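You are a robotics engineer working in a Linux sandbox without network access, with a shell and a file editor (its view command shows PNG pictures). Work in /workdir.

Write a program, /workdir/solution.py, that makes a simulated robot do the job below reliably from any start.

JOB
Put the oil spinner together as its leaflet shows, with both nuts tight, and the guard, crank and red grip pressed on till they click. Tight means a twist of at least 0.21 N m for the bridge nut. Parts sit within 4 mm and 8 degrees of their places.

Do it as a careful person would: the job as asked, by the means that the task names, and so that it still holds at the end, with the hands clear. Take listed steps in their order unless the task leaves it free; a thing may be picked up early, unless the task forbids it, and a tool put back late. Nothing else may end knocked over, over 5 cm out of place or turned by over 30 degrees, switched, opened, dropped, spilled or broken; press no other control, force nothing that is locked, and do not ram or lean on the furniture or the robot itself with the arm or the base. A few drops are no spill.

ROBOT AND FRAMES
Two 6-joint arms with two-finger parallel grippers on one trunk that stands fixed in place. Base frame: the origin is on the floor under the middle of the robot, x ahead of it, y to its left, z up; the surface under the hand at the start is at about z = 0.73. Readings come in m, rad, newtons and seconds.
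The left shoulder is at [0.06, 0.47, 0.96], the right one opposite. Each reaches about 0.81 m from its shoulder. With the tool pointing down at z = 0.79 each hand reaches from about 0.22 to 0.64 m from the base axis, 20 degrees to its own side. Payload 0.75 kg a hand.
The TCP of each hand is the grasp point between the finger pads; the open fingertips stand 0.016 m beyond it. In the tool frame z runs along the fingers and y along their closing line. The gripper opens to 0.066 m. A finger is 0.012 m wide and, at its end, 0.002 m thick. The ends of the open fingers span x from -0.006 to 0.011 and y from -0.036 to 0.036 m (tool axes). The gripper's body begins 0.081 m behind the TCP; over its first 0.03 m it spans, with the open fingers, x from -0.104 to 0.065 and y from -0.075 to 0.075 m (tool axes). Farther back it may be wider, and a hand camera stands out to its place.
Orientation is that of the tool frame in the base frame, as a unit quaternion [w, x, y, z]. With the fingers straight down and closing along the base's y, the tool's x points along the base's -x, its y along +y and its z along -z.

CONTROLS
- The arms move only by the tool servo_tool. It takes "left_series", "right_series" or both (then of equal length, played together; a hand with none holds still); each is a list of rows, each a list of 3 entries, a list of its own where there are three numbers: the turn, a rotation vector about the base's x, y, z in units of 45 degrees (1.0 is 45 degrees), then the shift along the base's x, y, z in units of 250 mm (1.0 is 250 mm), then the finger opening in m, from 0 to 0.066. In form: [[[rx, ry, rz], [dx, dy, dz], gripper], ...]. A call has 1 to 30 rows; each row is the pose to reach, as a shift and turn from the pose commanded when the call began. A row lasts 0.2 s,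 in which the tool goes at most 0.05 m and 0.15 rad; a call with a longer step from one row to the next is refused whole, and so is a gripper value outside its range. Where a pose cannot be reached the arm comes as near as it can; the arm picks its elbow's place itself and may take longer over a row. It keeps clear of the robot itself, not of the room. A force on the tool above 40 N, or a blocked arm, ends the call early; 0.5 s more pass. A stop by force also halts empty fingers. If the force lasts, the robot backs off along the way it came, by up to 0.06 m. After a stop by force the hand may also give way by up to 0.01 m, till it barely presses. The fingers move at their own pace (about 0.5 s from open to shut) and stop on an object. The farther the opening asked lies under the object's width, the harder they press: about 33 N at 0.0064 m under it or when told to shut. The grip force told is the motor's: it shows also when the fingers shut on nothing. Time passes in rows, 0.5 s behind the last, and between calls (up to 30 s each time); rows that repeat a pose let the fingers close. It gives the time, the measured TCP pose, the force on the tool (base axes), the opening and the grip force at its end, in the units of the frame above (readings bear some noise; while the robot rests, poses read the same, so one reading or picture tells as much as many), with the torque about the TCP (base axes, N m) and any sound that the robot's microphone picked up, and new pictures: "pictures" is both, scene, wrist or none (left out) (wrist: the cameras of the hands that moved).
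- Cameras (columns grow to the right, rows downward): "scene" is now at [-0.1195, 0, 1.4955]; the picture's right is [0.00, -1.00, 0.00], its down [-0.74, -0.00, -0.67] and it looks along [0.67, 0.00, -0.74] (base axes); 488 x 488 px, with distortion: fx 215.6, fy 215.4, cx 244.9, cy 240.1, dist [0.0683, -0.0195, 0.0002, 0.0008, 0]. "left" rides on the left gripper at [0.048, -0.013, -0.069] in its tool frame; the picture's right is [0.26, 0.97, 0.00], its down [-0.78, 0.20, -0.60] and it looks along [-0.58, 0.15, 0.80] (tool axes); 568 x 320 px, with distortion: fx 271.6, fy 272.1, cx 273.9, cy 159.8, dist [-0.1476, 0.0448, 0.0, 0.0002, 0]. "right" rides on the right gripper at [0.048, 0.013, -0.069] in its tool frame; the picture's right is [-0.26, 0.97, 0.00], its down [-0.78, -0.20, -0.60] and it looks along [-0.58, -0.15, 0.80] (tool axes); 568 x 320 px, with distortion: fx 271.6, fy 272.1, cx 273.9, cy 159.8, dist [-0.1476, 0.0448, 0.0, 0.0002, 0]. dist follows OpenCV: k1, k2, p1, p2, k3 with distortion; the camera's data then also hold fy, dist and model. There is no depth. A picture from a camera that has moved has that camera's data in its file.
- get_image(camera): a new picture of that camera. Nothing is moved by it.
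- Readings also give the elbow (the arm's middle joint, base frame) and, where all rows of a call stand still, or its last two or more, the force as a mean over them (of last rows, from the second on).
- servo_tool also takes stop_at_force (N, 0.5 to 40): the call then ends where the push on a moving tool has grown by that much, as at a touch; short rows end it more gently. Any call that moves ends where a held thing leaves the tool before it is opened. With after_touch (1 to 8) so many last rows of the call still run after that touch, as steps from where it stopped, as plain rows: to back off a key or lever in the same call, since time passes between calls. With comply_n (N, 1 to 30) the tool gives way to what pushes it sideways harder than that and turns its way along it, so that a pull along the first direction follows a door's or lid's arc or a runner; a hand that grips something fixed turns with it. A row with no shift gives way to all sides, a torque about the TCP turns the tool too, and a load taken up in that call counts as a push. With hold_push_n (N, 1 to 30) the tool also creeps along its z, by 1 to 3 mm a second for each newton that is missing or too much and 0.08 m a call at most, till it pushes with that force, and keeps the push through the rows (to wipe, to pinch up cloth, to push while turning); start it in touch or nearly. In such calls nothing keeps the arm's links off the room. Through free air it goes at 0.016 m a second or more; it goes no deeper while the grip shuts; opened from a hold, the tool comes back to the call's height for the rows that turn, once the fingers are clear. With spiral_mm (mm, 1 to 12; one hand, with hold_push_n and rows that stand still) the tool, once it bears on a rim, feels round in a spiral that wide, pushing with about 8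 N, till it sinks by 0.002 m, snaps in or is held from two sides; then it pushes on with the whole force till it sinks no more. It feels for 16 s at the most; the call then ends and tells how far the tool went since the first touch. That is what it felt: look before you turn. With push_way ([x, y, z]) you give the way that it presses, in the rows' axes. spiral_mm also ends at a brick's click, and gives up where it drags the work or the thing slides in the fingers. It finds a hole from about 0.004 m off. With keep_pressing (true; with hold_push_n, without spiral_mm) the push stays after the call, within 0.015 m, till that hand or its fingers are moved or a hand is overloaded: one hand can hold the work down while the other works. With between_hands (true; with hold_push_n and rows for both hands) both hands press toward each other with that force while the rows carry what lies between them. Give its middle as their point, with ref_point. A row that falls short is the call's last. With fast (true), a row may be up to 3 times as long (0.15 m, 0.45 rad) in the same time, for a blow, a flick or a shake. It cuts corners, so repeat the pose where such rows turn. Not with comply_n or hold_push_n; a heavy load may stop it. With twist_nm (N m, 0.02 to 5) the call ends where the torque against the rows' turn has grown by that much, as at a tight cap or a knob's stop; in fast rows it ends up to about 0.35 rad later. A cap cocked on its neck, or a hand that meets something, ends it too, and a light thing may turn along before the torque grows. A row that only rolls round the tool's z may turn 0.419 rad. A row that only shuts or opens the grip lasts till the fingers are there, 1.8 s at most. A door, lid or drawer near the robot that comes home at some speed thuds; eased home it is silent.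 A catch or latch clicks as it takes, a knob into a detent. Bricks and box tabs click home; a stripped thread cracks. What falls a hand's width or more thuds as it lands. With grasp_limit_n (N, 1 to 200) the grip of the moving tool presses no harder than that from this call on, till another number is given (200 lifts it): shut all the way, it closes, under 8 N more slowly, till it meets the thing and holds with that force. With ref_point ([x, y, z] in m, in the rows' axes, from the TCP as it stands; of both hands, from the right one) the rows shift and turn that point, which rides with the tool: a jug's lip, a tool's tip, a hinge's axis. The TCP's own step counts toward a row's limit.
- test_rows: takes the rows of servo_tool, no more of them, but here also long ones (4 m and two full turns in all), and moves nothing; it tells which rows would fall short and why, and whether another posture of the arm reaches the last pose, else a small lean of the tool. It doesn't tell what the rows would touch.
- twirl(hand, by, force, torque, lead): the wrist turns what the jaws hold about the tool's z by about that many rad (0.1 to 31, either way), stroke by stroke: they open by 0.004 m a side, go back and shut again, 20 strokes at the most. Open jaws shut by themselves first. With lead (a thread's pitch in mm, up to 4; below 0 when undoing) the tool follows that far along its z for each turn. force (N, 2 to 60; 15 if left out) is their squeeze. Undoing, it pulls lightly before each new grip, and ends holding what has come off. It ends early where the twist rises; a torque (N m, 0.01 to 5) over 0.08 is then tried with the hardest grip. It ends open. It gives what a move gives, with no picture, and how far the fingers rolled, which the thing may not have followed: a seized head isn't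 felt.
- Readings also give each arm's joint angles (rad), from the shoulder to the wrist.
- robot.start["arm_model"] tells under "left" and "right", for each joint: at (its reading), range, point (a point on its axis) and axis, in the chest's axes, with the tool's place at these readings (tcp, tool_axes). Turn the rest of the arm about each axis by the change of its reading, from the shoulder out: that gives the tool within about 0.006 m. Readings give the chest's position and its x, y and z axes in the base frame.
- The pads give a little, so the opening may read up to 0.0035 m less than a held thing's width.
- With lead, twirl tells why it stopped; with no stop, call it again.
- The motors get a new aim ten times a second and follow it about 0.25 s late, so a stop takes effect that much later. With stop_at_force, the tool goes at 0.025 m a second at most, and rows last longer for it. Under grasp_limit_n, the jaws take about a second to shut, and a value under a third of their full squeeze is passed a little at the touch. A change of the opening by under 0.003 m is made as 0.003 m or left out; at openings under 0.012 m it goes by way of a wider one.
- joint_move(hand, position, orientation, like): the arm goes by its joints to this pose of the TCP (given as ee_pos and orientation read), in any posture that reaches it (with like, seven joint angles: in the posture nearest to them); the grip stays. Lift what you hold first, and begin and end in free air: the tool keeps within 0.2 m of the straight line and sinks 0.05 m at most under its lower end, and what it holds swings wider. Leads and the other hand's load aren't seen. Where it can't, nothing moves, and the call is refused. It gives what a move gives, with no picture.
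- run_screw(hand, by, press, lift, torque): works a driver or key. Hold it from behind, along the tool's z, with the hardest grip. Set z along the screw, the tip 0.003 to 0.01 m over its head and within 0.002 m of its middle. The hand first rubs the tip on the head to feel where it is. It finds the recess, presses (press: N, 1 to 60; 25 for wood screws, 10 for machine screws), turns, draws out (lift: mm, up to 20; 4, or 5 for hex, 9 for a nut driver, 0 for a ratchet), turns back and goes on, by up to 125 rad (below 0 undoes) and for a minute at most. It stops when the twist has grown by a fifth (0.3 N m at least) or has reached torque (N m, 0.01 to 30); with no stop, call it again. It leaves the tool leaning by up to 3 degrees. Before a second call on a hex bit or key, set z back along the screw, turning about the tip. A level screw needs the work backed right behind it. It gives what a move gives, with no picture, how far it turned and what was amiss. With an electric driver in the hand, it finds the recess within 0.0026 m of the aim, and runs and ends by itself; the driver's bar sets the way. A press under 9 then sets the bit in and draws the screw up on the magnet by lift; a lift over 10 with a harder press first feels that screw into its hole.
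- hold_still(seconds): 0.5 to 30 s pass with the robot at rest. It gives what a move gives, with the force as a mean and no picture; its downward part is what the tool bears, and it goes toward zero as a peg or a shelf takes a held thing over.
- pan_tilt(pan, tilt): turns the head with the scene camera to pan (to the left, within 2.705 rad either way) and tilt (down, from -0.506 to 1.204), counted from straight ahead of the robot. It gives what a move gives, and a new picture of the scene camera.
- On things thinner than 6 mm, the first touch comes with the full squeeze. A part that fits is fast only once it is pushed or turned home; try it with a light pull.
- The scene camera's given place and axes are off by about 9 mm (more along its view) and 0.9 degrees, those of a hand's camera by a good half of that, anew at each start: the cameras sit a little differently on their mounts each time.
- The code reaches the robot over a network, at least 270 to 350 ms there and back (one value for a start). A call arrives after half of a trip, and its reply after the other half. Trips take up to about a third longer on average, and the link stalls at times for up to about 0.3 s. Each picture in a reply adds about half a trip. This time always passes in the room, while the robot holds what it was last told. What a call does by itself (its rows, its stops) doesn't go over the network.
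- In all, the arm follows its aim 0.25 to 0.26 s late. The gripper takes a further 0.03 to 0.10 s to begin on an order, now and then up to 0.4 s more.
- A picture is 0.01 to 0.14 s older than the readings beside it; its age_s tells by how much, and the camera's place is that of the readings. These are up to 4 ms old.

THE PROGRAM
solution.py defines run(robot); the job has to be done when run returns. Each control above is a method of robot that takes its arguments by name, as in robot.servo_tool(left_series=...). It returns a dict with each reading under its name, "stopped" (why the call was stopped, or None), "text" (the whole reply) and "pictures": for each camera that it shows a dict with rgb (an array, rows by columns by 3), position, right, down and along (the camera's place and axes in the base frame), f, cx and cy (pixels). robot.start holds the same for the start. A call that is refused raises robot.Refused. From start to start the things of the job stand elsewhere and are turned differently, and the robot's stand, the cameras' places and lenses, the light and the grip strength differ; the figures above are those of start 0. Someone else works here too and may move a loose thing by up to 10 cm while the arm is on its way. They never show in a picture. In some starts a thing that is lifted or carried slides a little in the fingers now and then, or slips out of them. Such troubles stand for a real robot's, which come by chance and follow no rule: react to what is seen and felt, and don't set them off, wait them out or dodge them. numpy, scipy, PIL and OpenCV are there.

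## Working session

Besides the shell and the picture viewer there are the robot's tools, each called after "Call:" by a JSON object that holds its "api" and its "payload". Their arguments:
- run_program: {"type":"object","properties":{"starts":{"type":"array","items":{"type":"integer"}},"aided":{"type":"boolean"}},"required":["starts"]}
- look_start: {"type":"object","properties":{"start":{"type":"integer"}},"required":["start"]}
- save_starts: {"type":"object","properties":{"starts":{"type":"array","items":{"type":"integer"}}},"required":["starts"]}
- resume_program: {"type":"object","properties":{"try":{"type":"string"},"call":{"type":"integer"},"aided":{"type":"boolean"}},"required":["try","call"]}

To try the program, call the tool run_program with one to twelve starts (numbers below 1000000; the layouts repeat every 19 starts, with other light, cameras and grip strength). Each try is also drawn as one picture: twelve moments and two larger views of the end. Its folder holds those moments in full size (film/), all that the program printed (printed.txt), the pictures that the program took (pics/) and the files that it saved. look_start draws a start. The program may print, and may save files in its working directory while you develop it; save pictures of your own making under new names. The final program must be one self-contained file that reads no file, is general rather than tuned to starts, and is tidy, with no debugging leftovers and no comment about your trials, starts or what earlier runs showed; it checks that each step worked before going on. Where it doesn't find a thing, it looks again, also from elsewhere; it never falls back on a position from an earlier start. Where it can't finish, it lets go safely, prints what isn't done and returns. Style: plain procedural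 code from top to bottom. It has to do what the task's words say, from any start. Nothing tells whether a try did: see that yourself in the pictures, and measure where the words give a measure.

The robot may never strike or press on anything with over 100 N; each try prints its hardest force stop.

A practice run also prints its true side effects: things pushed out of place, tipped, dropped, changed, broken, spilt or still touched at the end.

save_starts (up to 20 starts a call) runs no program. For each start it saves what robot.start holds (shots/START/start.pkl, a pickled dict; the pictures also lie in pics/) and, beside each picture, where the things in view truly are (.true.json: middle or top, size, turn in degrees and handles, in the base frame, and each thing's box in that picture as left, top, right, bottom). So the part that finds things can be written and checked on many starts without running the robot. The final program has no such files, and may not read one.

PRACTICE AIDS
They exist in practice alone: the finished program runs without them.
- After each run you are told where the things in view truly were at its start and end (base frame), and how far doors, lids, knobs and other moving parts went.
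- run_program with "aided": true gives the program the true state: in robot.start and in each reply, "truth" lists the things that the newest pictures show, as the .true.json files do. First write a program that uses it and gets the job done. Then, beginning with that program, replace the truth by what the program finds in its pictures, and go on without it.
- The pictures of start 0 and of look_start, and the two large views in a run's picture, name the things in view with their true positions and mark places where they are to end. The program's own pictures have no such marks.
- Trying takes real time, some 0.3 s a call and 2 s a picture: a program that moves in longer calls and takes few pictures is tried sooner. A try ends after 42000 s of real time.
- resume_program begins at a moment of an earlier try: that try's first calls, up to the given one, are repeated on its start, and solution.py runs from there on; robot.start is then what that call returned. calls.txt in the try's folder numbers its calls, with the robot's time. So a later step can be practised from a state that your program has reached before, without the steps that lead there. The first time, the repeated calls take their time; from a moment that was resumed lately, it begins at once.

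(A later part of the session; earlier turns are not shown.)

```bash
cd /workdir && cat src/d_vision.py src/f_plan.py
```

```text
# ---------------------------------------------------------------- fitting models to pictures

def project(view, points):
    """Pixels of points given in the camera's frame."""
    k1, k2, p1, p2, k3 = view['dist']
    depth = np.maximum(points[..., 2], 1e-4)
    x, y = np.clip(points[..., 0] / depth, -1.8, 1.8), np.clip(points[..., 1] / depth, -1.8, 1.8)
    r2 = x * x + y * y
    gain = 1 + r2 * (k1 + r2 * (k2 + r2 * k3))
    return np.stack([x * gain + 2 * p1 * x * y + p2 * (r2 + 2 * x * x),
                     y * gain + p1 * (r2 + 2 * y * y) + 2 * p2 * x * y], -1) * view['focal'] + view['centre']


def in_sight(view, points):
    """Which points (in the camera's frame) fall into the picture and beside the hand's own fingers."""
    pixel = project(view, points)
    height, width = view['open'].shape
    inside = (points[..., 2] > 0.02) & (pixel > 4).all(-1) & (pixel < (width - 5, height - 5)).all(-1)
    inside[inside] = view['open'][pixel[inside][:, 1].astype(int), pixel[inside][:, 0].astype(int)]
    return inside


def ramp(value, low, high):
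    return np.clip((value - low) / (high - low), 0, 1)


def colour_maps(image):
    """How well each pixel suits each of COLOURS, in percent."""
    hue, sat, val = cv2.split(cv2.cvtColor(cv2.GaussianBlur(image, (0, 0), 0.8) + 2, cv2.COLOR_RGB2HSV))
    hue = np.where(hue > 300, hue - 360, hue)
    maps = {'grey': ramp(sat, 0.6, 0.4),
            'green': ramp(hue, 100, 125) * ramp(hue, 195, 175) * ramp(sat, 0.2, 0.35),
            'orange': ramp(hue, 8, 15) * ramp(hue, 38, 32) * ramp(sat, 0.5, 0.65),
            'yellow': ramp(hue, 28, 35) * ramp(hue, 70, 58) * ramp(sat, 0.55, 0.72),
            'red': ramp(hue, -20, -10) * ramp(hue, 16, 10) * ramp(sat, 0.5, 0.65),
            'black': ramp(val, 90, 50) * ramp(sat, 0.7, 0.5),
            'white': ramp(sat, 0.35, 0.22) * ramp(val, 50, 100)}
    return np.stack([100 * maps[name] for name in COLOURS]).astype(np.uint8)


def new_view(picture):
    image = picture['rgb']
    return {'image': image, 'colours': colour_maps(np.float32(image)), 'maps': {}, 'open': np.ones(image.shape[:2], bool),
            'focal': np.array([picture['f'], picture.get('fy', picture['f'])]),
            'centre': np.array([picture['cx'], picture['cy']]), 'dist': picture.get('dist', np.zeros(5))}


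def search_maps(view, spread):
    """Edge strength in eight directions, then the colour maps, in percent and smeared over about 'spread' pixels."""
    maps = view['maps']
    if 'edges' not in maps:
        soft = cv2.GaussianBlur(np.log(np.float32(view['image']) + 20), (0, 0), 0.7)
        gx, gy = cv2.Sobel(soft, -1, 1, 0) / 8, cv2.Sobel(soft, -1, 0, 1) / 8
        xx, xy, yy = (gx * gx).sum(2), (gx * gy).sum(2), (gy * gy).sum(2)
        slope = [np.sqrt(np.abs(xx * np.cos(a) ** 2 + xy * np.sin(2 * a) + yy * np.sin(a) ** 2)).astype(np.float32)
                 for a in np.arange(8) * np.pi / 8]
        across = [np.maximum(slope[i] - 1.5 * slope[i - 4] - 0.005, 0) for i in range(8)]
        maps['edges'] = [np.uint8(100 * g / (g + 0.04) + 0.5) for g in across]
    if spread not in maps:
        disc = cv2.getStructuringElement(cv2.MORPH_ELLIPSE, (2 * int(spread * 0.7) + 1,) * 2)
        layers = [cv2.GaussianBlur(np.float32(layer), (0, 0), spread * 0.6)
                  for layer in [cv2.dilate(edges, disc) for edges in maps['edges']] + list(view['colours'])]
        layers[:8] = [edges - 0.7 * cv2.blur(edges, (int(6 * spread) + 9,) * 2) for edges in layers[:8]]
        maps[spread] = np.rint(layers).astype(np.int8)
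    return maps[spread]


def visible_edges(items, poses, gap_px):
    """For each item (view, model, weight) the edge points that its picture should show."""
    outlines = []
    for (view, model, weight), pose in zip(items, poses):
        eye = inverse(pose)[:3, 3]
        rows = outline(model if weight else [], eye, gap_px * max(np.linalg.norm(eye), 0.07) / view['focal'][0])
        outlines.append(rows[in_sight(view, carry(pose, rows[:, :3]))])
    owner = np.concatenate([np.full(len(rows), k) for k, rows in enumerate(outlines)])
    lifted = np.concatenate([carry(pose, rows[:, :3] + rows[:, 6:9] * 0.3 * MM) for rows, pose in zip(outlines, poses)])
    seen = np.ones(len(owner), bool)
    for (view, model, _), pose in zip(items, poses):
        test, back = seen & np.array([item[0] is view for item in items])[owner], inverse(pose)
        seen[test] = ~hidden_by(model, carry(back, lifted[test]), back[:3, 3])
    found = []
    for k, ((view, _, weight), pose) in enumerate(zip(items, poses)):
        rows = outlines[k][seen[owner == k]]
        points = carry(pose, rows[:, :3])
        pixel = project(view, points)
        tangent = project(view, points + rows[:, 3:6] @ pose[:3, :3].T * 1e-4) - pixel
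        outward = project(view, points + rows[:, 9:12] @ pose[:3, :3].T * 1e-4) - pixel
        normal = unit(tangent)[:, ::-1] * (1, -1)
        normal *= np.where(np.sum(normal * outward, 1) < 0, -1, 1)[:, None]
        length = np.linalg.norm(tangent, axis=1) * points[:, 2] / (1e-4 * view['focal'][0])
        moves = [axis + 0 * points for axis in np.eye(3)] + [np.cross(axis, points - pose[:3, 3]) for axis in np.eye(3)]
        found.append({'pixel': pixel, 'normal': normal, 'colour': rows[:, 13].astype(int), 'solid': rows[:, 14],
                      'weight': weight * rows[:, 12] * np.minimum(length, 1),
                      'slope': (project(view, points + np.array(moves) * 1e-5) - pixel).transpose(1, 2, 0) / 1e-5})
    return found


def suitability(view, edges, moves, spread):
    """How well an outline suits the picture's edges and colours after each of some small moves (6 x n)."""
    maps = search_maps(view, spread)
    height, width = maps.shape[1:]
    u, v = [edges['pixel'][:, k, None].astype(np.float32) + 0.5
            + edges['slope'][:, k].astype(np.float32) @ moves.astype(np.float32) for k in (0, 1)]
    direction = np.round(np.arctan2(*edges['normal'].T[::-1]) / (np.pi / 8)).astype(int) % 8
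    total = 0
    for layer, side, gain in ((direction, 0, 1.0), (8 + edges['colour'], -1, 0.5), (8 + edges['colour'], 1, -0.3)):
        step = (edges['normal'] * side * (1.5 + 0.5 * spread)).astype(np.float32)
        index = (np.clip(u + step[:, :1], 0, width - 1).astype(np.int32)
                 + width * (np.clip(v + step[:, 1:], 0, height - 1).astype(np.int32) + height * layer[:, None]))
        total = total + gain * edges['weight'].astype(np.float32) @ maps.take(index).astype(np.float32)
    return total / 100


def coarse_fit(items, poses_of, twists, spreads):
    """Random search, ever narrower, for the x at which edges and colours suit the pictures best."""
    random = np.random.default_rng(0)
    x = np.zeros(twists.shape[2])
    scatter = np.eye(len(x)) * 1.2
    for spread in spreads:
        found, origin = visible_edges(items, poses_of(x), 6), x
        amount = sum(edges['weight'].sum() for edges in found) + 1e-9
        for _ in range(2):
            tries = x + random.standard_normal((700, len(x))) @ scatter.T
            tries[0] = x
            score = sum(suitability(item[0], edges, twist @ (tries - origin).T, spread) / amount
                        for item, edges, twist in zip(items, found, twists) if len(edges['pixel']))
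            best = tries[np.argsort(0.002 * (tries ** 2).sum(1) - score)[:30]]
            x = best[:6].mean(0)
            scatter = np.linalg.cholesky(0.8 * (best - x).T @ (best - x) / 30 + 0.2 * scatter @ scatter.T)
    return x


def nearest_edges(view, edges, reach):
    """Along each edge point's normal: the offset to the likeliest edge in the picture, and its clearness."""
    half = int(2.5 * reach) + 3
    steps = np.arange(-half, half + 0.1, 0.5)
    line = edges['pixel'][:, None] + edges['normal'][:, None] * steps[:, None]
    tangent, image = (edges['normal'][:, ::-1] * (1, -1))[:, None], np.float32(view['image'])
    strip = sum(cv2.remap(image, (line + tangent * k).astype(np.float32), None, cv2.INTER_CUBIC,
                          borderMode=cv2.BORDER_REPLICATE) for k in (-1.2, 0, 1.2)) / 3
    change = strip[:, 3:] - strip[:, :-3]
    slope = np.sqrt((change ** 2).sum(2) + 3 * ((change - change.mean(2, keepdims=True)) ** 2).sum(2))
    left, mid, right = slope[:, :-2], slope[:, 1:-1], slope[:, 2:]
    offset = steps[2:-3] + 0.25 + np.clip(0.25 * (right - left) / np.maximum(2 * mid - left - right, 1e-6), -0.3, 0.3)
    floor = 5 + 0.08 * strip[:, 2:-3].mean(2)
    clear = mid ** 2 / (mid ** 2 + floor ** 2) * ((mid >= left) & (mid > right))
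    pick = np.argmax(clear * mid ** 0.5 * np.exp(-0.5 * (offset / reach) ** 2), 1)[:, None]
    return np.take_along_axis(offset, pick, 1)[:, 0], np.take_along_axis(clear, pick, 1)[:, 0]


def fit(items, poses_of, size):
    """Finds the x (in units of its expected scatter) for which the items' outlines lie on the pictures' edges.

    poses_of(x) gives each item's pose in its camera's frame. Returns x, its covariance and, for each item,
    how much outline is in view, how much of that lies on an edge and how much has its colour.
    """
    before = np.array(poses_of(np.zeros(size)))
    change = (np.array([poses_of(step) for step in np.eye(size) * 1e-3]) - before) / 1e-3
    spin = change[..., :3, :3] @ before[:, :3, :3].transpose(0, 2, 1)
    twists = np.concatenate([change[..., :3, 3], spin[..., [2, 0, 1], [1, 2, 0]]], 2).transpose(1, 2, 0)
    fitted = [item[2] > 0 for item in items]
    effects = twists[fitted] * [[1], [1], [1], [0.05], [0.05], [0.05]]
    strengths, ways = np.linalg.svd(np.concatenate(effects), full_matrices=False)[1:]
    ways = ways[:max(1, np.sum(strengths > 1 * MM))].T
    widest = np.max(np.linalg.norm(effects, 2, (1, 2)) / np.linalg.norm(before[fitted, :3, 3], axis=1))
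    spreads = (16, 10, 6, 3, 1.5)[int(widest < 3.5 * DEG) + int(widest < 0.8 * DEG):]
    x = ways @ coarse_fit(items, lambda few: poses_of(ways @ few), twists @ ways, spreads)
    for reach in (2.5, 2.0, 1.5, 1.2, 1.2, 1.2):
        normal_matrix, pull, marks = np.eye(size), -x, np.zeros((len(items), 3))
        for (view, _, _), edges, twist, mark in zip(items, visible_edges(items, poses_of(x), 3), twists, marks):
            if len(edges['pixel']) < 2:
                continue
            offset, clear = nearest_edges(view, edges, reach)
            weight = edges['weight'] * clear / (1 + (offset / (0.7 * reach)) ** 2) ** 2
            rows = np.c_[np.einsum('ij,ijk->ik', edges['normal'], edges['slope']), offset,
                         edges['normal'], np.ones(len(offset))]
            for solid in np.unique(edges['solid']):
                # Each solid may look a little shifted or swollen; the last three columns take that up.
                sums = rows.T @ (rows * (weight * (edges['solid'] == solid))[:, None])
                sums /= 1 + sums[9, 9] / 80
                sums = sums[:7, :7] - sums[:7, 7:] @ np.linalg.solve(sums[7:, 7:] + np.diag([16, 16, 4]), sums[7:, :7])
                normal_matrix = normal_matrix + twist.T @ sums[:6, :6] @ twist
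                pull = pull + twist.T @ sums[:6, 6]
            u, v = np.round(edges['pixel'] - 2 * edges['normal']).astype(int).T
            mark[:] = edges['weight'] @ np.c_[rows[:, 9], clear * np.exp(-0.3 * offset ** 2),
                                              view['colours'][edges['colour'], v, u] / 100]
        x = x + np.linalg.solve(normal_matrix, pull)
    return x, np.linalg.inv(normal_matrix), marks


# ---------------------------------------------------------------- planning

def cheapest(options, further_cost, tries=60):
    """Of (cost, choice) pairs the best one once further_cost(choice) is added, which is asked only where it matters."""
    best = (np.inf, None)
    for count, (cost, choice) in enumerate(sorted(options, key=lambda option: option[0])):
        if cost + 0.1 >= best[0] or count >= tries:
            break
        cost += further_cost(choice)
        if cost < best[0]:
            best = (cost, choice)
    return best


def strain(joints):
    """How awkward postures are: nearly straight at elbow or wrist, or near a joint's end. Endless if too much so."""
    bend, wrist, room = joints[..., 2] - BEND, joints[..., 4], np.minimum(joints - LOWEST, HIGHEST - joints).min(-1)
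    cost = (3 * ramp(bend, 0.75, 0.22) ** 2 + 1.5 * ramp(wrist, 0.6, 0.25) ** 2 + 1.5 * ramp(room, 0.35, 0.06) ** 2
            + 0.08 * (joints[..., 3] ** 2 + joints[..., 5] ** 2))
    return np.where((bend < 0.22) | (wrist < 0.25) | (room < 0.06), np.inf, cost)


def obstacles(hand, skip=None):
    """The points that a hand has to keep off; those of the other hand are left out if no hand is named."""
    clouds = [ROBOT_CLOUD, *ROOM['keep out']]
    clouds += [carry(pose_of(name), CLOUDS[name]) for name in THINGS if name != skip and THINGS[name]['on'] != hand]
    if hand:
        other = ARMS[OTHER[hand]]
        skin = surface(fingers(other['opening']) + HAND_BODY, 10 * MM)
        clouds += [carry(pose, skin) for pose in [tool_pose(OTHER[hand])] + other['claims']]
    return np.ascontiguousarray(np.concatenate(clouds).T)


def hand_gaps(hand, joints, model, cloud, floor):
    """The room that is left at the fingertips, and round the rest of the hand and the forearm."""
    pose = pose_at(hand, joints)
    heights = np.array([solid['points'] for solid in model]) @ pose[2, :3] + pose[2, 3]
    gaps = np.minimum(gaps_to(model, pose, cloud), heights.min(1) - floor)
    if pose[0, 3] < 0.35:  # the robot guards its own body by its readings, not by where the hand truly is
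        gaps = np.minimum(gaps, gaps_to(model, forward(hand, joints), ROBOT_CLOUD.T))
    return gaps[:2].min(), min(gaps[2:].min(), gaps_to(FOREARM_BODY, forearm_pose(hand, joints), cloud)[0])


def lifted_posture(hand, joints, level, pull):
    """The posture with the tool raised to a level and drawn toward the shoulder."""
    pose = pose_at(hand, joints)
    wrist = pose[:3, 3] - pose[:3, 2] * HAND_LENGTH - SHOULDER[hand]
    height, out = wrist[2] + max(level - pose[2, 3], 0.03), np.hypot(*wrist[:2])
    share = min(max(out - pull, min(out, 0.3)), np.sqrt(0.6 ** 2 - height ** 2)) / out
    lifted = joints_for(hand, frame(np.r_[wrist[:2] * share, height] - wrist) @ pose)
    return lifted if strain(lifted) < np.inf and abs(lifted[3] - joints[3]) < 1 else np.r_[lifted[:3], joints[3:]]


def between(hand, start, goal, step):
    """Postures from start (left out) to goal, no point of the hand going farther than about step at a time."""
    poses = np.array([forward(hand, joints) for joints in np.linspace(start, goal, 5)])
    moves = np.diff(poses, axis=0)
    longest = np.maximum(np.linalg.norm(moves[:, :3, 3], axis=1), 0.2 * np.linalg.norm(moves[:, :3, :3], axis=(1, 2)))
    return list(np.linspace(start, goal, int(4 * longest.max() / step) + 2)[1:])


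def plan_route(hand, goal, opening):
    """The corners of a way to the goal posture that keeps the hand and its load off everything, or None."""
    start, load = ARMS[hand]['joints'], holding(hand)
    model, cloud = fingers(opening) + HAND_BODY, obstacles(hand)

    def room_at(joints):
        pose, gaps = pose_at(hand, joints), list(hand_gaps(hand, joints, model, cloud, ROOM['floor']))
        if load:
            carried = pose @ THINGS[load]['pose']
            gaps += [gaps_to(KIT[load]['model'], carried, cloud).min(),
                     (CLOUDS[load] @ carried[2, :3]).min() + carried[2, 3] - ROOM['floor']]
        return pose[:3, 3], np.array(gaps)

    ends = [room_at(start), room_at(goal)]

    def risk(corners):
        total = 0
        for a, b in zip([start] + corners, corners):
            for joints in between(hand, a, b, 25 * MM):
                place, gaps = room_at(joints)
                wanted = np.min([room - 2 * MM + 0.25 * np.linalg.norm(place - end) for end, room in ends], 0)
                total += np.sum((np.maximum(np.minimum(wanted, 28 * MM) - gaps, 0) / (10 * MM)) ** 2)
                if (gaps < np.minimum(np.minimum(ends[0][1], ends[1][1]) - 4 * MM, 2 * MM)).any():
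                    return np.inf
        return total

    routes = [[goal]] + [[lifted_posture(hand, start, level, first), lifted_posture(hand, goal, level, last), goal]
                         for level in (0.85, 0.91, 0.97, 1.03, 1.1)
                         for first, last in ((0, 0), (0.07, 0), (0, 0.07), (0.15, 0.15))]
    return cheapest([(np.abs(np.diff([start] + route, axis=0)).sum(0) @ (1, 1, 0.5, 0.2, 0.2, 0.1), route)
                     for route in routes], risk)[1]


def plan_viewpoint(hand, target, distance, slope, heading=None):
    """A free posture that shows the target from about so far, looking down at a slope along a heading, or None."""
    heading = bearing_of(target - SHOULDER[hand]) if heading is None else heading
    model, cloud, mount = fingers(WIDE) + HAND_BODY, obstacles(hand), ARMS[hand]['mount']
    screens = [(KIT[name]['model'], inverse(pose_of(name))) for name in THINGS
               if np.linalg.norm(middle_of(name) - target) > SIZES[name] + 5 * MM]
    screens.append((HAND_BODY, inverse(tool_pose(OTHER[hand]))))
    options = []
    for aside in np.arange(-75, 76, 15) * DEG:
        for steeper in np.arange(-20, 41, 10) * DEG:
            for farther in (1, 1.15, 1.35, 1.7):
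                camera = (frame(target, UP * (heading + aside)) @ about_y(np.pi / 2 + slope + steeper)
                          @ frame(-UP * distance * farther, (0, 12 * DEG, 0)) @ about_z(np.pi / 2))
                joints = joints_for(hand, camera @ inverse(mount))
                options.append((0.5 * strain(joints) + 2 * aside ** 2 + 4 * steeper ** 2 + 3 * (farther - 1), joints))

    def hindrance(joints):
        gap = min(hand_gaps(hand, joints, model, cloud, ROOM['floor']))
        eye = (pose_at(hand, joints) @ mount)[:3, 3]
        hidden = any(hidden_by(solids, carry(back, [target]), carry(back, eye))[0] for solids, back in screens)
        return np.inf if gap < 18 * MM else 2 * ramp(gap, 30 * MM, 18 * MM) + 5 * hidden

    return cheapest(options, hindrance, 300)[1]


def list_grasps(name):
    """Tool poses in the part's frame, by kind (hold and lean) and heading, with each kind's cost and width."""
    headings = (90, 270) if name == 'bridge' else range(0, 360, 10)
    leans = range(-180, 180, 5) if name in SMALL else range(-60, 61, 5)
    poses, costs, widths = zip(*[(frame(np.array([-back, aside, up]) * MM) @ about_y(np.pi - lean * DEG) @ frame(-PAD),
                                  cost, width) for back, aside, up, width, cost in KIT[name]['holds'] for lean in leans])
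    return {'tools': np.array([about_z(heading * DEG) for heading in headings]) @ np.array(poses)[:, None],
            'costs': np.array(costs), 'widths': np.array(widths) * MM}


def backed_off(tools):
    """Where the open hand waits before it takes a part and after it has let go."""
    return frame(UP * 20 * MM) @ tools @ frame(-UP * 22 * MM)


def seat_of(name, height=None):
    """A part's pose in its seat, or at a height (mm) on its way there, as told by the thing that guides it."""
    guide = KIT[name]['guide'] if KIT[name].get('guide') in things_on('base') else 'base'
    place = np.r_[KIT[name]['seat'][:2], height or KIT[name]['seat'][2]] - KIT[guide]['seat']
    return frame(carry(pose_of(guide), place * MM), pose_of('base')[:3, :3])


def new_stand(name, hand, pose, seat=False, bother=0):
    """All grasps of one hand on a part that lies, or is to lie, at this pose, with the cost of the arm's posture."""
    if name not in GRASPS:
        GRASPS[name] = list_grasps(name)
    tools = pose @ GRASPS[name]['tools']
    passed = [tools, backed_off(tools)]
    if seat:
        rise = (KIT[name]['gates'][0] - KIT[name]['seat'][2] + 12) * MM
        passed += [frame(UP * rise * share) @ tools for share in (0.5, 1)]
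        passed += [pose @ about_z(angle * DEG) @ GRASPS[name]['tools'] for angle in (-40, 40) if name in NUTS]
    joints = joints_for(hand, np.array(passed))
    slant = np.arccos(np.clip(-tools[..., 2, 2], -1, 1))
    cost = strain(joints).max(0) + GRASPS[name]['costs'][:, None] + bother + (slant / (50 * DEG)) ** 2 + 4 * tools[..., 2, 1] ** 2
    floor = floor_under(name, pose)
    lowest = (tools[..., 2, :3] @ HAND_CORNERS.T).min(-1) + tools[..., 2, 3]
    return {'name': name, 'hand': hand, 'pose': pose, 'seat': seat, 'joints': joints, 'floor': floor, 'crowding': {},
            'cost': np.where((slant > 72 * DEG) | (lowest < floor + 0.5 * MM), np.inf, cost)}


def floor_under(name, pose):
    """How low the fingers may go beside a part: to the table only if it lies flat there, clear of the board."""
    leaning = 0.2 < abs(pose[2, 2]) < 0.99 or name not in SMALL
    return BOARD if leaning else np.clip(carry(pose, CLOUDS[name])[:, 2].min(), TABLE, BOARD)


def opening_for(stand, grasp):
    width = GRASPS[stand['name']]['widths'][grasp[0]]
    return width + (14 if not stand['seat'] else 10 if width > 6 * MM else 6) * MM


def crowding(stand, grasp):
    """The cost of the little room that the hand has with this grasp."""
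    hand = stand['hand']
    if 'cloud' not in stand:
        own = carry(stand['pose'], CLOUDS[stand['name']])[:0 if stand['seat'] else None]
        place = stand['pose'][:3, 3]
        stand['cloud'] = within(np.c_[obstacles(None, stand['name']), own.T], place - 0.33, place + 0.33)
    if grasp not in stand['crowding']:
        cost, model = 0, fingers(opening_for(stand, grasp)) + HAND_BODY
        for joints in stand['joints'][(slice(None), *grasp)]:
            if cost < np.inf:
                tips, body = hand_gaps(hand, joints, model, stand['cloud'], stand['floor'])
                cost = max(cost, np.inf if tips < 0.5 * MM or body < 3 * MM else
                           2 * ramp(tips, 3.5 * MM, 0.5 * MM) ** 2 + 6 * ramp(body, 14 * MM, 3 * MM) ** 3)
        stand['crowding'][grasp] = cost
    return stand['crowding'][grasp]


def alike_grasps(stand):
    """The stand's costs and grasps in rows; the grasps of a row are the same but for the part's symmetry."""
    kinds, headings = stand['cost'].shape
    alike = KIT[stand['name']]['turns'] or headings
    return stand['cost'].reshape(-1, alike), np.moveaxis(np.indices((kinds, headings)), 0, -1).reshape(-1, alike, 2)


def best_grasp(stand, row):
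    costs, grasps = alike_grasps(stand)
    return cheapest(zip(costs[row], map(tuple, grasps[row])), lambda grasp: crowding(stand, grasp))


def chosen(stand, row):
    """The stand with the best grasp of a row: its tool pose, the openings and the postures that the arm passes."""
    grasp, grasps = best_grasp(stand, row)[1], GRASPS[stand['name']]
    expect(grasp, f"no hand has room to handle the {stand['name']}")
    return {**{key: stand[key] for key in ('name', 'hand', 'pose', 'seat')}, 'row': row,
            'tool': stand['pose'] @ grasps['tools'][grasp], 'width': grasps['widths'][grasp[0]],
            'opening': opening_for(stand, grasp), 'postures': stand['joints'][(slice(None), *grasp)]}


def carry_options(starts, goals):
    return [(cost, (start, goal, row)) for start in starts for goal in goals if start['hand'] == goal['hand']
            for row, cost in enumerate(alike_grasps(start)[0].min(1) + alike_grasps(goal)[0].min(1)) if cost < np.inf]


def plan_carry(starts, goals):
    """The cost, and the two stands and the row of grasps, of the best way to bring a part from one pose to another."""
    def further_cost(choice):
        return sum(best_grasp(stand, choice[2])[0] - alike_grasps(stand)[0][choice[2]].min() for stand in choice[:2])
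    return cheapest(carry_options(starts, goals), further_cost, 400 if KIT[starts[0]['name']]['turns'] else 25)


def free_spots(name):
    """Places amid the kit's first layout, hence on the board, with room for this part and the fingers round it."""
    grid = np.array([(x, y) for x in np.arange(0.24, 0.7, 0.01) for y in np.arange(-0.5, 0.6, 0.01)])
    radius = np.linalg.norm(CLOUDS[name][:, :2] - MIDDLES[name][:2], axis=1).max()
    inside = np.array([cv2.pointPolygonTest(ROOM['board'], tuple(point), True) for point in grid])
    room = np.minimum(cKDTree(obstacles(None, name)[:2].T).query(grid)[0], inside + 0.03) - radius
    spots = []
    while room.max() > 0.012 and len(spots) < 10:
        spots.append((3 * ramp(room.max(), 0.045, 0.012) ** 2, grid[room.argmax()]))
        room[np.linalg.norm(grid - spots[-1][1], axis=1) < 0.07] = 0
    return spots


def resting(name, place, turn, floor=BOARD):
    """The pose of a part that is turned so, has its middle over a place and touches the floor."""
    middle = carry(turn, MIDDLES[name])
    return frame((place[0] - middle[0], place[1] - middle[1], floor - (CLOUDS[name] @ turn[2, :3]).min())) @ turn


def plan_move(name, to_seat=True):
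    """The next carry for a part: to its seat, or to a free spot from where a hand gets it there better."""
    starts = [new_stand(name, hand, pose_of(name)) for hand in HANDS]
    seats = [new_stand(name, hand, seat_of(name), True) for hand in HANDS]
    direct = plan_carry(starts, seats) if to_seat else (np.inf, None)
    choice = direct[1] if direct[0] < 7 else plan_detour(name, starts, seats, direct[0]) or direct[1]
    expect(choice, f'no hand has room to take the {name}')
    return chosen(choice[0], choice[2]), chosen(choice[1], choice[2])


def plan_set_down(name, hand, row):
    """A free spot for a part that is in the hand already."""
    stands = [new_stand(name, hand, resting(name, spot, about_z(angle * DEG)), bother=tightness)
              for tightness, spot in free_spots(name) for angle in range(0, 360, 30 if KIT[name]['turns'] else 360)]
    expect(stands, f'there is no room to put the {name} down')
    return chosen(min(stands, key=lambda stand: best_grasp(stand, row)[0]), row)


def plan_hold(name):
    """The best grasp on a part that is at its seat already."""
    seats = [new_stand(name, hand, seat_of(name), True) for hand in HANDS]
    choice = plan_carry(seats, seats)[1]
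    expect(choice, f'no hand has room to hold the {name}')
    stand = chosen(*choice[1:])
    rise = frame(pose_of(name)[:3, 3] - stand['pose'][:3, 3])
    return {**stand, 'pose': rise @ stand['pose'], 'tool': rise @ stand['tool']}


def plan_detour(name, starts, seats, most):
    """The first carry of the best way to the seat by a free spot, or None if that costs too much."""
    now = pose_of(name)
    if name == 'bridge':  # close to the robot's edge, the hand has room only when it slants away from it
        starts += [new_stand(name, hand, nudged(now, -UP * abs(slant) * 0.3 * MM, now[:3, 1] * slant * DEG, middle_of(name)),
                             bother=abs(slant) / 6) for hand in HANDS for slant in (-9, -6, -3, 3, 6, 9)]
    yaws = [about_z(angle * DEG) for angle in range(0, 360, 30)]
    turns = [(0, turn) for turn in (yaws if KIT[name]['turns'] else yaws[:1])]
    turns += [(4, yaw @ about_y(KIT[name].get('lying', 95) * DEG)) for yaw in yaws if name in SMALL and now[2, 2] < 0.6]
    options = []
    for tightness, spot in free_spots(name):
        for bother, turn in turns:
            stops = [new_stand(name, hand, resting(name, spot, turn)) for hand in HANDS]
            there, on = [min([cost for cost, _ in carry_options(*leg)] + [most])
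                         for leg, most in (((starts, stops), np.inf), ((stops, seats), 25))]
            options.append((3 + tightness + bother + there + on, (stops, there + on)))
    cost, choice = cheapest(options, lambda option: plan_carry(starts, option[0])[0] - option[1]
                            + min(plan_carry(option[0], seats)[0], 25), 14)
    return plan_carry(starts, choice[0])[1] if cost < most else None
```

```bash
cd /workdir && cat src/g_motion.py src/j_run.py; cat dev/mk.sh dev/hooks.py dev/j_a.py dev/j_full.py
```

```text
# ---------------------------------------------------------------- moving the soft arms

FRICTION = np.array([2, 12, 6, 2, 2, 2]) * 0.001        # rad by which a turning joint trails its command
STIFFNESS = np.array([150, 250, 235, 72, 70, 25.0])     # N m per rad
TRUST = np.array([0.25, 0.4, 0.35, 0.15, 0.15, 0.15])    # share of a small miss that is put down to the command
PARKED = {hand: frame((0.3, SHOULDER[hand][1] * 1.1, 1.08), (0, 170 * DEG, 0)) for hand in HANDS}


def jacobian(hand, joints):
    """The tool's shift and turn for each joint's turn."""
    pose = forward(hand, joints)
    moved = [forward(hand, joints + step) for step in np.eye(6) * 1e-5]
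    return np.array([np.r_[m[:3, 3] - pose[:3, 3], rotvec(m[:3, :3] @ pose[:3, :3].T)] for m in moved]).T / 1e-5


def sag(hand, joints):
    """How far the joints' commands lie from where the arm's weight lets them rest."""
    slopes, pose = jacobian(hand, joints), forward(hand, joints)
    tipping = np.cross(slopes[3:].T, pose[:3, 2])[:, 2]
    return np.r_[0, 0.04 * (slopes[2, 1] - HAND_LENGTH * tipping[1]), -0.008, 0.009 * tipping[3:]]


def send(hand, aims, rest=2, opening=None, **options):
    """Sets the fingers, plays joint commands as rows of the tool, and lets the arm come to rest on the last."""
    arm, reply = ARMS[hand], None
    if opening is not None:
        arm['grip'], aims = opening, [arm['aim']] + aims
    aims = aims + aims[-1:] * rest
    for first in range(0, len(aims), 30):
        start, rows = forward(hand, arm['aim']), []
        for aim in aims[first:first + 30]:
            arm['aim'] = np.clip(aim, np.r_[LOWEST[:2], BEND + 0.1, LOWEST[3:]] + 0.01, HIGHEST - 0.01)
            pose = forward(hand, arm['aim'])
            rows.append([list(rotvec(pose[:3, :3] @ start[:3, :3].T) / (45 * DEG)),
                         list((pose[:3, 3] - start[:3, 3]) / 0.25), float(np.clip(arm['grip'], 0, WIDE))])
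        reply = take_readings(ROOM['robot'].servo_tool(**{hand + '_series': rows}, **options))
        if reply['stopped'] or any('out of reach' in key for key in reply):
            arm['aim'] = arm['joints'] + sag(hand, arm['joints'])
            arm['width'] = np.inf if 'left the tool' in reply['text'] else arm['width']
            raise RuntimeError(f"the {hand} arm stopped short: {reply['stopped'] or 'out of reach'}")
    return reply


def travel(hand, goal, opening=None):
    """Takes the hand through free air to a posture, slowly near both ends."""
    arm = ARMS[hand]
    route = None if goal is None else plan_route(hand, goal, max(arm['opening'], opening or 0))
    expect(route, f'the {hand} hand has no free way')
    fine = np.array([arm['joints']] + [joints for a, b in zip([arm['joints']] + route, route)
                                       for joints in between(hand, a, b, 4 * MM) + [b] * 3 * (b is not goal)])
    fastest, k, aims = 6 if holding(hand) else 7, 0, []
    while k < len(fine) - 1:
        ahead = k + int(np.clip(min(2 + k / 2, (len(fine) - k) / 2), 1, fastest))
        aims.append(fine[ahead] + sag(hand, fine[ahead]) + FRICTION * np.tanh((fine[ahead] - fine[k]) / 0.003))
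        k = ahead
    arm['grip'] = arm['grip'] if opening is None else opening
    send(hand, [aim for a, b in zip([arm['aim']] + aims, aims) for aim in between(hand, a, b, 38 * MM)])
    arm['aim'] = arm['aim'] - 0.6 * (goal - arm['joints'])


def parked(hand):
    return np.abs(ARMS[hand]['joints'] - backward(hand, PARKED[hand])).max() < 0.06


def park(hand):
    """Takes the hand out of the way; a move by the joints then sets its command to a known pose."""
    joints = backward(hand, PARKED[hand])
    if 'base' in THINGS and not parked(hand):
        travel(hand, joints)
    x, y, z, w = Rotation.from_matrix(PARKED[hand][:3, :3]).as_quat()
    take_readings(ROOM['robot'].joint_move(hand=hand, position=list(PARKED[hand][:3, 3]), orientation=[w, x, y, z],
                                           like=list(np.insert(joints, 2, 0))))
    ARMS[hand]['aim'] = joints


def steer(hand, pose, push=0.0, point=PAD, free=True):
    """One straight move to a pose near by."""
    start = tool_pose(hand)
    shift, turn = pose[:3, 3] - start[:3, 3], rotvec(pose @ inverse(start))
    shares = np.linspace(0, 1, int(max(np.linalg.norm(shift), 0.08 * np.linalg.norm(turn)) / (5 * MM)) + 2)
    follow(hand, [nudged(start, shift * share, turn * share) for share in shares[1:]], push, point, free)


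def follow(hand, poses, push=0.0, point=PAD, free=True, **options):
    """Takes the tool through poses; each joint is led by its play, and bent for a downward push at a point.

    Commands are only given as steps, so what the joints then lack tells where the command truly stands;
    the more surely if the hand is in free air.
    """
    arm, start = ARMS[hand], tool_pose(hand)
    path = joints_for(hand, np.array([start] + poses))
    path += arm['joints'] - path[0]
    leads = FRICTION * np.clip(np.diff(path, axis=0) / 0.0015, -1, 1)
    wrench = -push * np.r_[UP, np.cross(start[:3, :3] @ point, UP)]
    aims = [joints + lead + sag(hand, joints) + jacobian(hand, joints).T @ wrench / STIFFNESS
            for joints, lead in list(zip(path, np.r_[leads[:1], leads]))[len(poses) == 1:]]
    send(hand, [aim for a, b in zip([arm['aim']] + aims, aims) for aim in between(hand, a, b, 38 * MM)], 1, **options)
    lack = np.clip(path[-2], path[-1] + leads[-1] - FRICTION, path[-1] + leads[-1] + FRICTION) - arm['joints']
    if free and not push:
        arm['aim'] = arm['aim'] - lack * (TRUST + (0.85 - TRUST) * ramp(np.abs(lack).max(), 0.006, 0.025))
    elif not push:
        arm['aim'] = arm['aim'] - 0.6 * TRUST * lack / max(np.abs(lack).max() / 0.008, 1)


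def miss(hand, pose, point):
    """By how much a point that rides with the tool is off, and by what angle the tool is."""
    now = tool_pose(hand)
    return carry(now, point) - carry(pose, point), np.linalg.norm(rotvec(now @ inverse(pose)))


def settle(hand, pose, tolerance=0.8 * MM, point=PAD):
    for count in range(10):
        shift, turn = miss(hand, pose, point)
        if max(np.hypot(*shift[:2]), abs(shift[2]) / 2, turn * 0.07) < tolerance * (1 + 0.1 * count):
            return
        steer(hand, pose)


def glide(hand, pose, step=20 * MM):
    """Goes straight to a pose near by, making up after each step for what the joints trailed."""
    start = tool_pose(hand)
    shift, turn = pose[:3, 3] - start[:3, 3], rotvec(pose @ inverse(start))
    count = int(max(np.linalg.norm(shift), 0.08 * np.linalg.norm(turn)) / step) + 1
    for share in np.arange(1, count + 1) / count:
        steer(hand, nudged(start, shift * share, turn * share))


def feed(hand, pose, point=PAD, slack=0.0, most=9, way=1):
    """Goes straight down (or up) to a pose till it is there or held back by so many newtons; returns what is left.

    Within slack the hand is left to follow a guide sideways.
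    """
    push, step, shift = 0, 3 * MM, miss(hand, pose, point)[0]
    for _ in range(50):
        if way * shift[2] < 0.6 * MM or push > most:
            break
        aside = unit(shift[:2]) * min(np.hypot(*shift[:2]), slack)
        drop = min(step, way * shift[2] + 0.3 * MM)
        steer(hand, frame((*aside, shift[2] - way * drop)) @ pose, way * push, point, False)
        before, shift = shift[2], miss(hand, pose, point)[0]
        went = way * (before - shift[2]) > 0.35 * drop + 0.1 * MM * push
        push, step = (0, min(step + 1 * MM, 7 * MM)) if went else (push + 3, 2 * MM)
    return way * shift[2]


def set_grip(hand, opening, **options):
    send(hand, [], 2, opening, **options)


def ease(hand):
    """Takes the push out of the arm, so that it stays where it is when it comes free."""
    arm = ARMS[hand]
    send(hand, between(hand, arm['aim'], arm['joints'] + sag(hand, arm['joints']), 8 * MM), 1)


# ---------------------------------------------------------------- the job

def leave_off():
    """Puts down what is still held, and takes both hands away."""
    for hand in HANDS:
        try:
            if holding(hand):
                recover(holding(hand))
            free_hands()
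            park(hand)
        except RuntimeError as error:
            print(f'while leaving off: {error}')


def run(robot):
    done = []
    try:
        wake_up(robot)
        install('grip', to_seat=False)  # lying on its side, it could roll off the table
        for name in PARTS:
            install(name)
            done.append(name)
        expect(inspect(['bridge'] + [name for name in PARTS if name != 'bridge']), 'the spinner is not to be seen')
        done = [name for name in done if in_seat(name)]
    except RuntimeError as error:
        print(f'giving up: {error}')
    leave_off()
    missing = [name for name in PARTS if name not in done]
    print('not done: ' + ', '.join(missing) if missing else 'the spinner is put together')
#!/bin/bash
# mk.sh JOB [RUN MARK]: builds the dev solution; with RUN MARK embeds that state as BLOB for resume_program
cd /workdir && cat src/*.py dev/truth.py dev/hooks.py dev/$1.py > solution.py
if [ -n "$2" ]; then python - $2 $3 <<'P' >> solution.py
import sys,glob,pickle,base64,zlib
a,_,b=sys.argv[1].partition('_'); d=glob.glob(f'/workdir/runs/{int(a):03d}_start{b or "*"}')[0]
sys.path.insert(0,'/workdir/dev'); from rd import read_run
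m=read_run(sys.argv[1])['marks'][int(sys.argv[2])]
for x in m['args']:
    if isinstance(x,dict) and 'joints' in x: x['joints']=None; x['cost']=None
print('BLOB =',repr(base64.b64encode(zlib.compress(pickle.dumps(m)))))
print(d,'call',m['n'],m['f'],file=sys.stderr)
P
fi
python -m py_compile solution.py && rm -rf __pycache__


# ================================================================ dev hooks
import pickle, time, os, traceback, copy
np.set_printoptions(precision=1, suppress=True, linewidth=220)
_stream = open('dev.pkl', 'wb')
class Stream(list):
    def __init__(s, kind): s.kind = kind
    def append(s, record):
        pickle.dump((s.kind, record), _stream); _stream.flush()
        if s: s[-1] = None
        list.append(s, record)
DEV = {**{k: Stream(k) for k in ('calls', 'views', 'obs', 'marks')}, 'truth': {}, 'n': 0, 't0': time.time(), 'tag': '', 'log': open('log.txt', 'w')}

def note(*a):
    print(f"[{DEV['n']}]", *a, file=DEV['log'], flush=True)

class Spy:
    def __init__(s, robot): s.r = robot; s.start = robot.start; s.Refused = robot.Refused
    def __getattr__(s, k):
        def call(**kw):
            r = getattr(s.r, k)(**kw); DEV['n'] += 1
            if r.get('truth'):
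                DEV['things'] = r['truth']['things'] if isinstance(r['truth'], dict) else r['truth']
                for t in DEV['things']:
                    if t['name'] in TRUE_NAMES and t['name'] != 'bridge nut':
                        n = TRUE_NAMES[t['name']]; old = DEV['truth'].get(n); DEV['truth'][n] = t
                        if old and THINGS.get(n, {}).get('on') not in HANDS and np.linalg.norm(np.subtract(old['centre'], t['centre'])) > 0.0035: note('MOVED', n, old['centre'], t['centre'], 'tilt', t['tilt'])
            odd = {a: b for a, b in r.items() if not a.startswith(('left_', 'right_')) and 'allow a turn' not in a and a not in ('text', 't', 'pictures', 'truth', 'taken', 'chest position', 'chest axes', 'head pan, tilt') and b}
            if odd: note('ODD', str(odd)[:170]); trace('ODD', str(odd)[:100])
            DEV['calls'].append(dict(n=DEV['n'], k=k, tag=[f.name for f in traceback.extract_stack()[-7:-1]], r={a: b for a, b in r.items() if a not in ('pictures', 'text')}, aim={h: ARMS[h].get('aim') for h in ARMS}))
            return r
        return call

def pack(view):
    if 'id' not in view:
        view['id'] = len(DEV['views'])
        DEV['views'].append({**{k: view[k] for k in ('focal', 'centre', 'dist', 'hand', 'arms', 'pose', 'id') if k in view}, 'n': DEV['n'], 'things': DEV.get('things'),
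                             'png': cv2.imencode('.png', view['image'].astype(np.uint8))[1]})
    return view['id']

def snapshot():
    return dict(copy.deepcopy(dict(arms=ARMS, things=THINGS, cov=COVARIANCE)), room={k: copy.copy(v) for k, v in ROOM.items() if k not in ('robot', 'survey')})

def versus(name):
    if name not in THINGS: return ''
    m = middle_of(name); t = DEV['truth'].get(name)
    if name in NUTS: t = min([t for t in DEV.get('things', []) if t['name'] == 'bridge nut'], key=lambda t: np.linalg.norm(t['centre'] - m), default=None)
    p = pose_of(name); s = f"{name}@{THINGS[name]['on']} {m * 1000} tilt {np.arccos(np.clip(p[2, 2], -1, 1)) / DEG:.1f}"
    if KIT[name]['turns']: s += f" yaw {bearing_of(p[:3, 0]) / DEG:.1f}"
    if t: s += f" | err {(m - t['centre']) * 1000} T{t['tilt']} Y{wrapped((t['yaw'] + 90) * DEG) / DEG:.0f}"
    return s

def hook(f):
    g = globals()[f.__name__[2:]]
    globals()[f.__name__[2:]] = lambda *a, **k: f(g, *a, **k)

@hook
def h_hand_view(g, hand):
    v = g(hand); pack(v); return v
@hook
def h_scene_view(g):
    v = g(); pack(v); return v
@hook
def h_weigh(g, *a, **k):
    DEV['trial'] = g(*a, **k); return DEV['trial']
@hook
def h_observe(g, views, names, *a, **k):
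    before = snapshot(); t = time.time(); ok = g(views, names, *a, **k); tr = DEV['trial']
    DEV['obs'].append(dict(f='observe', views=[pack(v) for v in views], names=list(names), a=a, k=k, before=before, after=snapshot(), change=tr['change'], ok=ok))
    note(f"obs{len(DEV['obs']) - 1}", ''.join(v['hand'][0] for v in views), 'ok' if ok else 'FAIL', ' '.join(f'{n}:{s:.2f}' for n, s in tr['scores'].items()), f"x2={tr['surprise']:.0f} {time.time() - t:.1f}s", versus(names[0]))
    return ok
@hook
def h_recognise(g, name, views, guess):
    before = snapshot(); t = time.time(); s = g(name, views, guess)
    DEV['obs'].append(dict(f='recognise', views=[pack(v) for v in views], names=[name], guess=guess, before=before, after=snapshot(), ok=True))
    note(f"obs{len(DEV['obs']) - 1} recognise {s:.2f} {time.time() - t:.1f}s", versus(name)); return s
@hook
def h_spot(g, name, views, *a):
    before = snapshot(); t = time.time(); r = g(name, views, *a)
    DEV['obs'].append(dict(f='spot', a=a, views=[pack(v) for v in views], names=[name], before=before, after=before, ok=True))
    note(f"obs{len(DEV['obs']) - 1} spot {name} {time.time() - t:.1f}s", *[f'{s:.2f}{carry(p, MIDDLES[name])[:2] * 1000}' for s, p in r]); return r

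_print = print
def print(*a, **k):
    if 'file' not in k: note('PRINT', *a)
    _print(*a, **k)
class Enough(Exception): pass
def dev_run(robot, job):
    try:
        job(Spy(robot))
    except Exception:
        print(traceback.format_exc()[-300:]); note(traceback.format_exc())
    finally:
        import resource
        note(f"real {time.time() - DEV['t0']:.0f}s from {time.strftime('%X', time.gmtime(DEV['t0']))} cpu {time.process_time():.0f}s mem {resource.getrusage(0).ru_maxrss // 1000}")

def short(v): return '[' + ' '.join(f'{x:.1f}' for x in v) + ']'
def trace(*a): print(f"[{DEV['n']}]", *a, file=DEV.setdefault('trace', open('trace.txt', 'a')), flush=True)
@hook
def h_steer(g, hand, pose, *a, **k):
    before = tool_pose(hand); g(hand, pose, *a, **k); arm = ARMS[hand]
    n = holding(hand); pt = THINGS[n]['pose'][:3, 3] if n else PAD
    m, t = miss(hand, pose, pt)
    trace(hand[0], traceback.extract_stack()[-3].name, 'want', short((carry(pose, pt) - carry(before, pt)) * 1000), 'miss', short(m * 1000), f'{t / DEG:.1f}d z={(carry(tool_pose(hand), pt)[2] - BOARD) * 1000:.1f}', 'F', short(arm['force']), f'push {a[0]} ' + tru(n or 'guard') if a and a[0] else '')
def traced(fname):
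    g = globals()[fname]
    def f(hand, *a, **k):
        before = tool_pose(hand); r = g(hand, *a, **k); arm = ARMS[hand]
        trace(hand[0], fname.upper(), 'moved', short(miss(hand, before, PAD)[0] * 1000), f"open {arm['opening'] * 1000:.1f}", 'F', short(arm['force']), 'T', np.round(arm['torque'] * 100), 'lag', np.round((arm['aim'] - arm['joints'] - sag(hand, arm['joints'])) * 1000).astype(int))
        return r
    globals()[fname] = f
for fname in ('ease', 'set_grip'): traced(fname)
@hook
def h_plan_move(g, name, *a):
    t = time.time(); r = g(name, *a)
    if r:
        txt = ''
        for st in r[:2]:
            tool = st['tool']
            txt += f" | strain {strain(st['postures']).max():.1f} az {bearing_of(tool[:3, 2] - tool[:3, 0]) / DEG:.0f} slant {np.arccos(min(1, -tool[2, 2])) / DEG:.0f} at {short(st['pose'][:3, 3] * 1000)}"
        note('PLAN', name, r[0]['hand'], 'seat' if r[1]['seat'] else 'spot', txt, f'{time.time() - t:.1f}s')
    return r
def logged(fname):
    g = globals()[fname]
    def f(*a, **k):
        DEV.setdefault('marks', []).append(dict(n=DEV['n'], f=fname, args=copy.deepcopy([{x: y for x, y in v.items() if x != 'cloud'} if isinstance(v, dict) else v for v in a]), state=snapshot()))
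        who = a[0]['name'] if a and isinstance(a[0], dict) else a[0] if a else ''
        note(f"mark{len(DEV['marks']) - 1} >>", fname, who); trace('>>', fname, who)
        r = g(*a, **k)
        if np.ndim(r) == 0 and r is not None and r is not True and r is not np.True_: note('<<', fname, r if not isinstance(r, float) else f'{r * 1000:.1f}')
        return r
    globals()[fname] = f
for fname in ('install', 'take', 'put_down', 'bring_over', 'slide_on', 'let_go', 'put_on', 'press_home', 'screw_down', 'press_guard', 'inspect', 'recover'):
    if fname in globals(): logged(fname)

@hook
def h_twist_on(g, hand):
    r = g(hand); arm = ARMS[hand]; t = [x for x in DEV.get('things', []) if x['name'] == 'bridge nut']
    t = min(t, key=lambda x: np.linalg.norm(x['centre'] - tool_pose(hand)[:3, 3])) if t else {}
    trace(f"TWIST {r:.2f} open {arm['opening'] * 1000:.1f} T {np.round(arm['torque'] * 100)} roll {arm['torque'] @ tool_pose(hand)[:3, 2] * 100:.0f} nut {t.get('centre')} {t.get('yaw')} " + tru('base'))
    return r
def resume_state(robot, blob):
    import base64, zlib
    m = pickle.loads(zlib.decompress(base64.b64decode(blob))); s = m['state']
    ARMS.update(s['arms']); THINGS.update(s['things']); COVARIANCE[:] = s['cov']; ROOM.update(s['room']); ROOM['robot'] = robot
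    ROOM.setdefault('fast', set()); [(a.setdefault('at work', None), a.setdefault('width', np.inf)) for a in ARMS.values()]
    for a in ARMS.values(): a['aim'] = a['aim'] - a.pop('bias', 0)
    old = {h: ARMS[h]['joints'] for h in HANDS}; take_readings(robot.start); DEV['n'] = m['n']
    for name in PARTS: GRASPS[name] = list_grasps(name)
    note('resumed; joints differ by', [np.round((ARMS[h]['joints'] - old[h]) * 1000) for h in HANDS])
    return m['args']

def tru(*names):
    return ' '.join(f"{n}{[int(round(v * 1000)) for v in DEV['truth'][n]['centre']]}T{DEV['truth'][n]['tilt']}" for n in names if n in DEV['truth'])
def end_mark():
    DEV.setdefault('marks', []).append(dict(n=DEV['n'], f='end', args=[], state=snapshot())); note(f"mark{len(DEV['marks']) - 1} end")

def job(robot):
    wake_up(robot)
    for name in THINGS: note('FOUND', versus(name))
    install('grip', False)
    end_mark()

def run(robot):
    dev_run(robot, job)

_run = run
def run(robot):
    dev_run(robot, _run)
```

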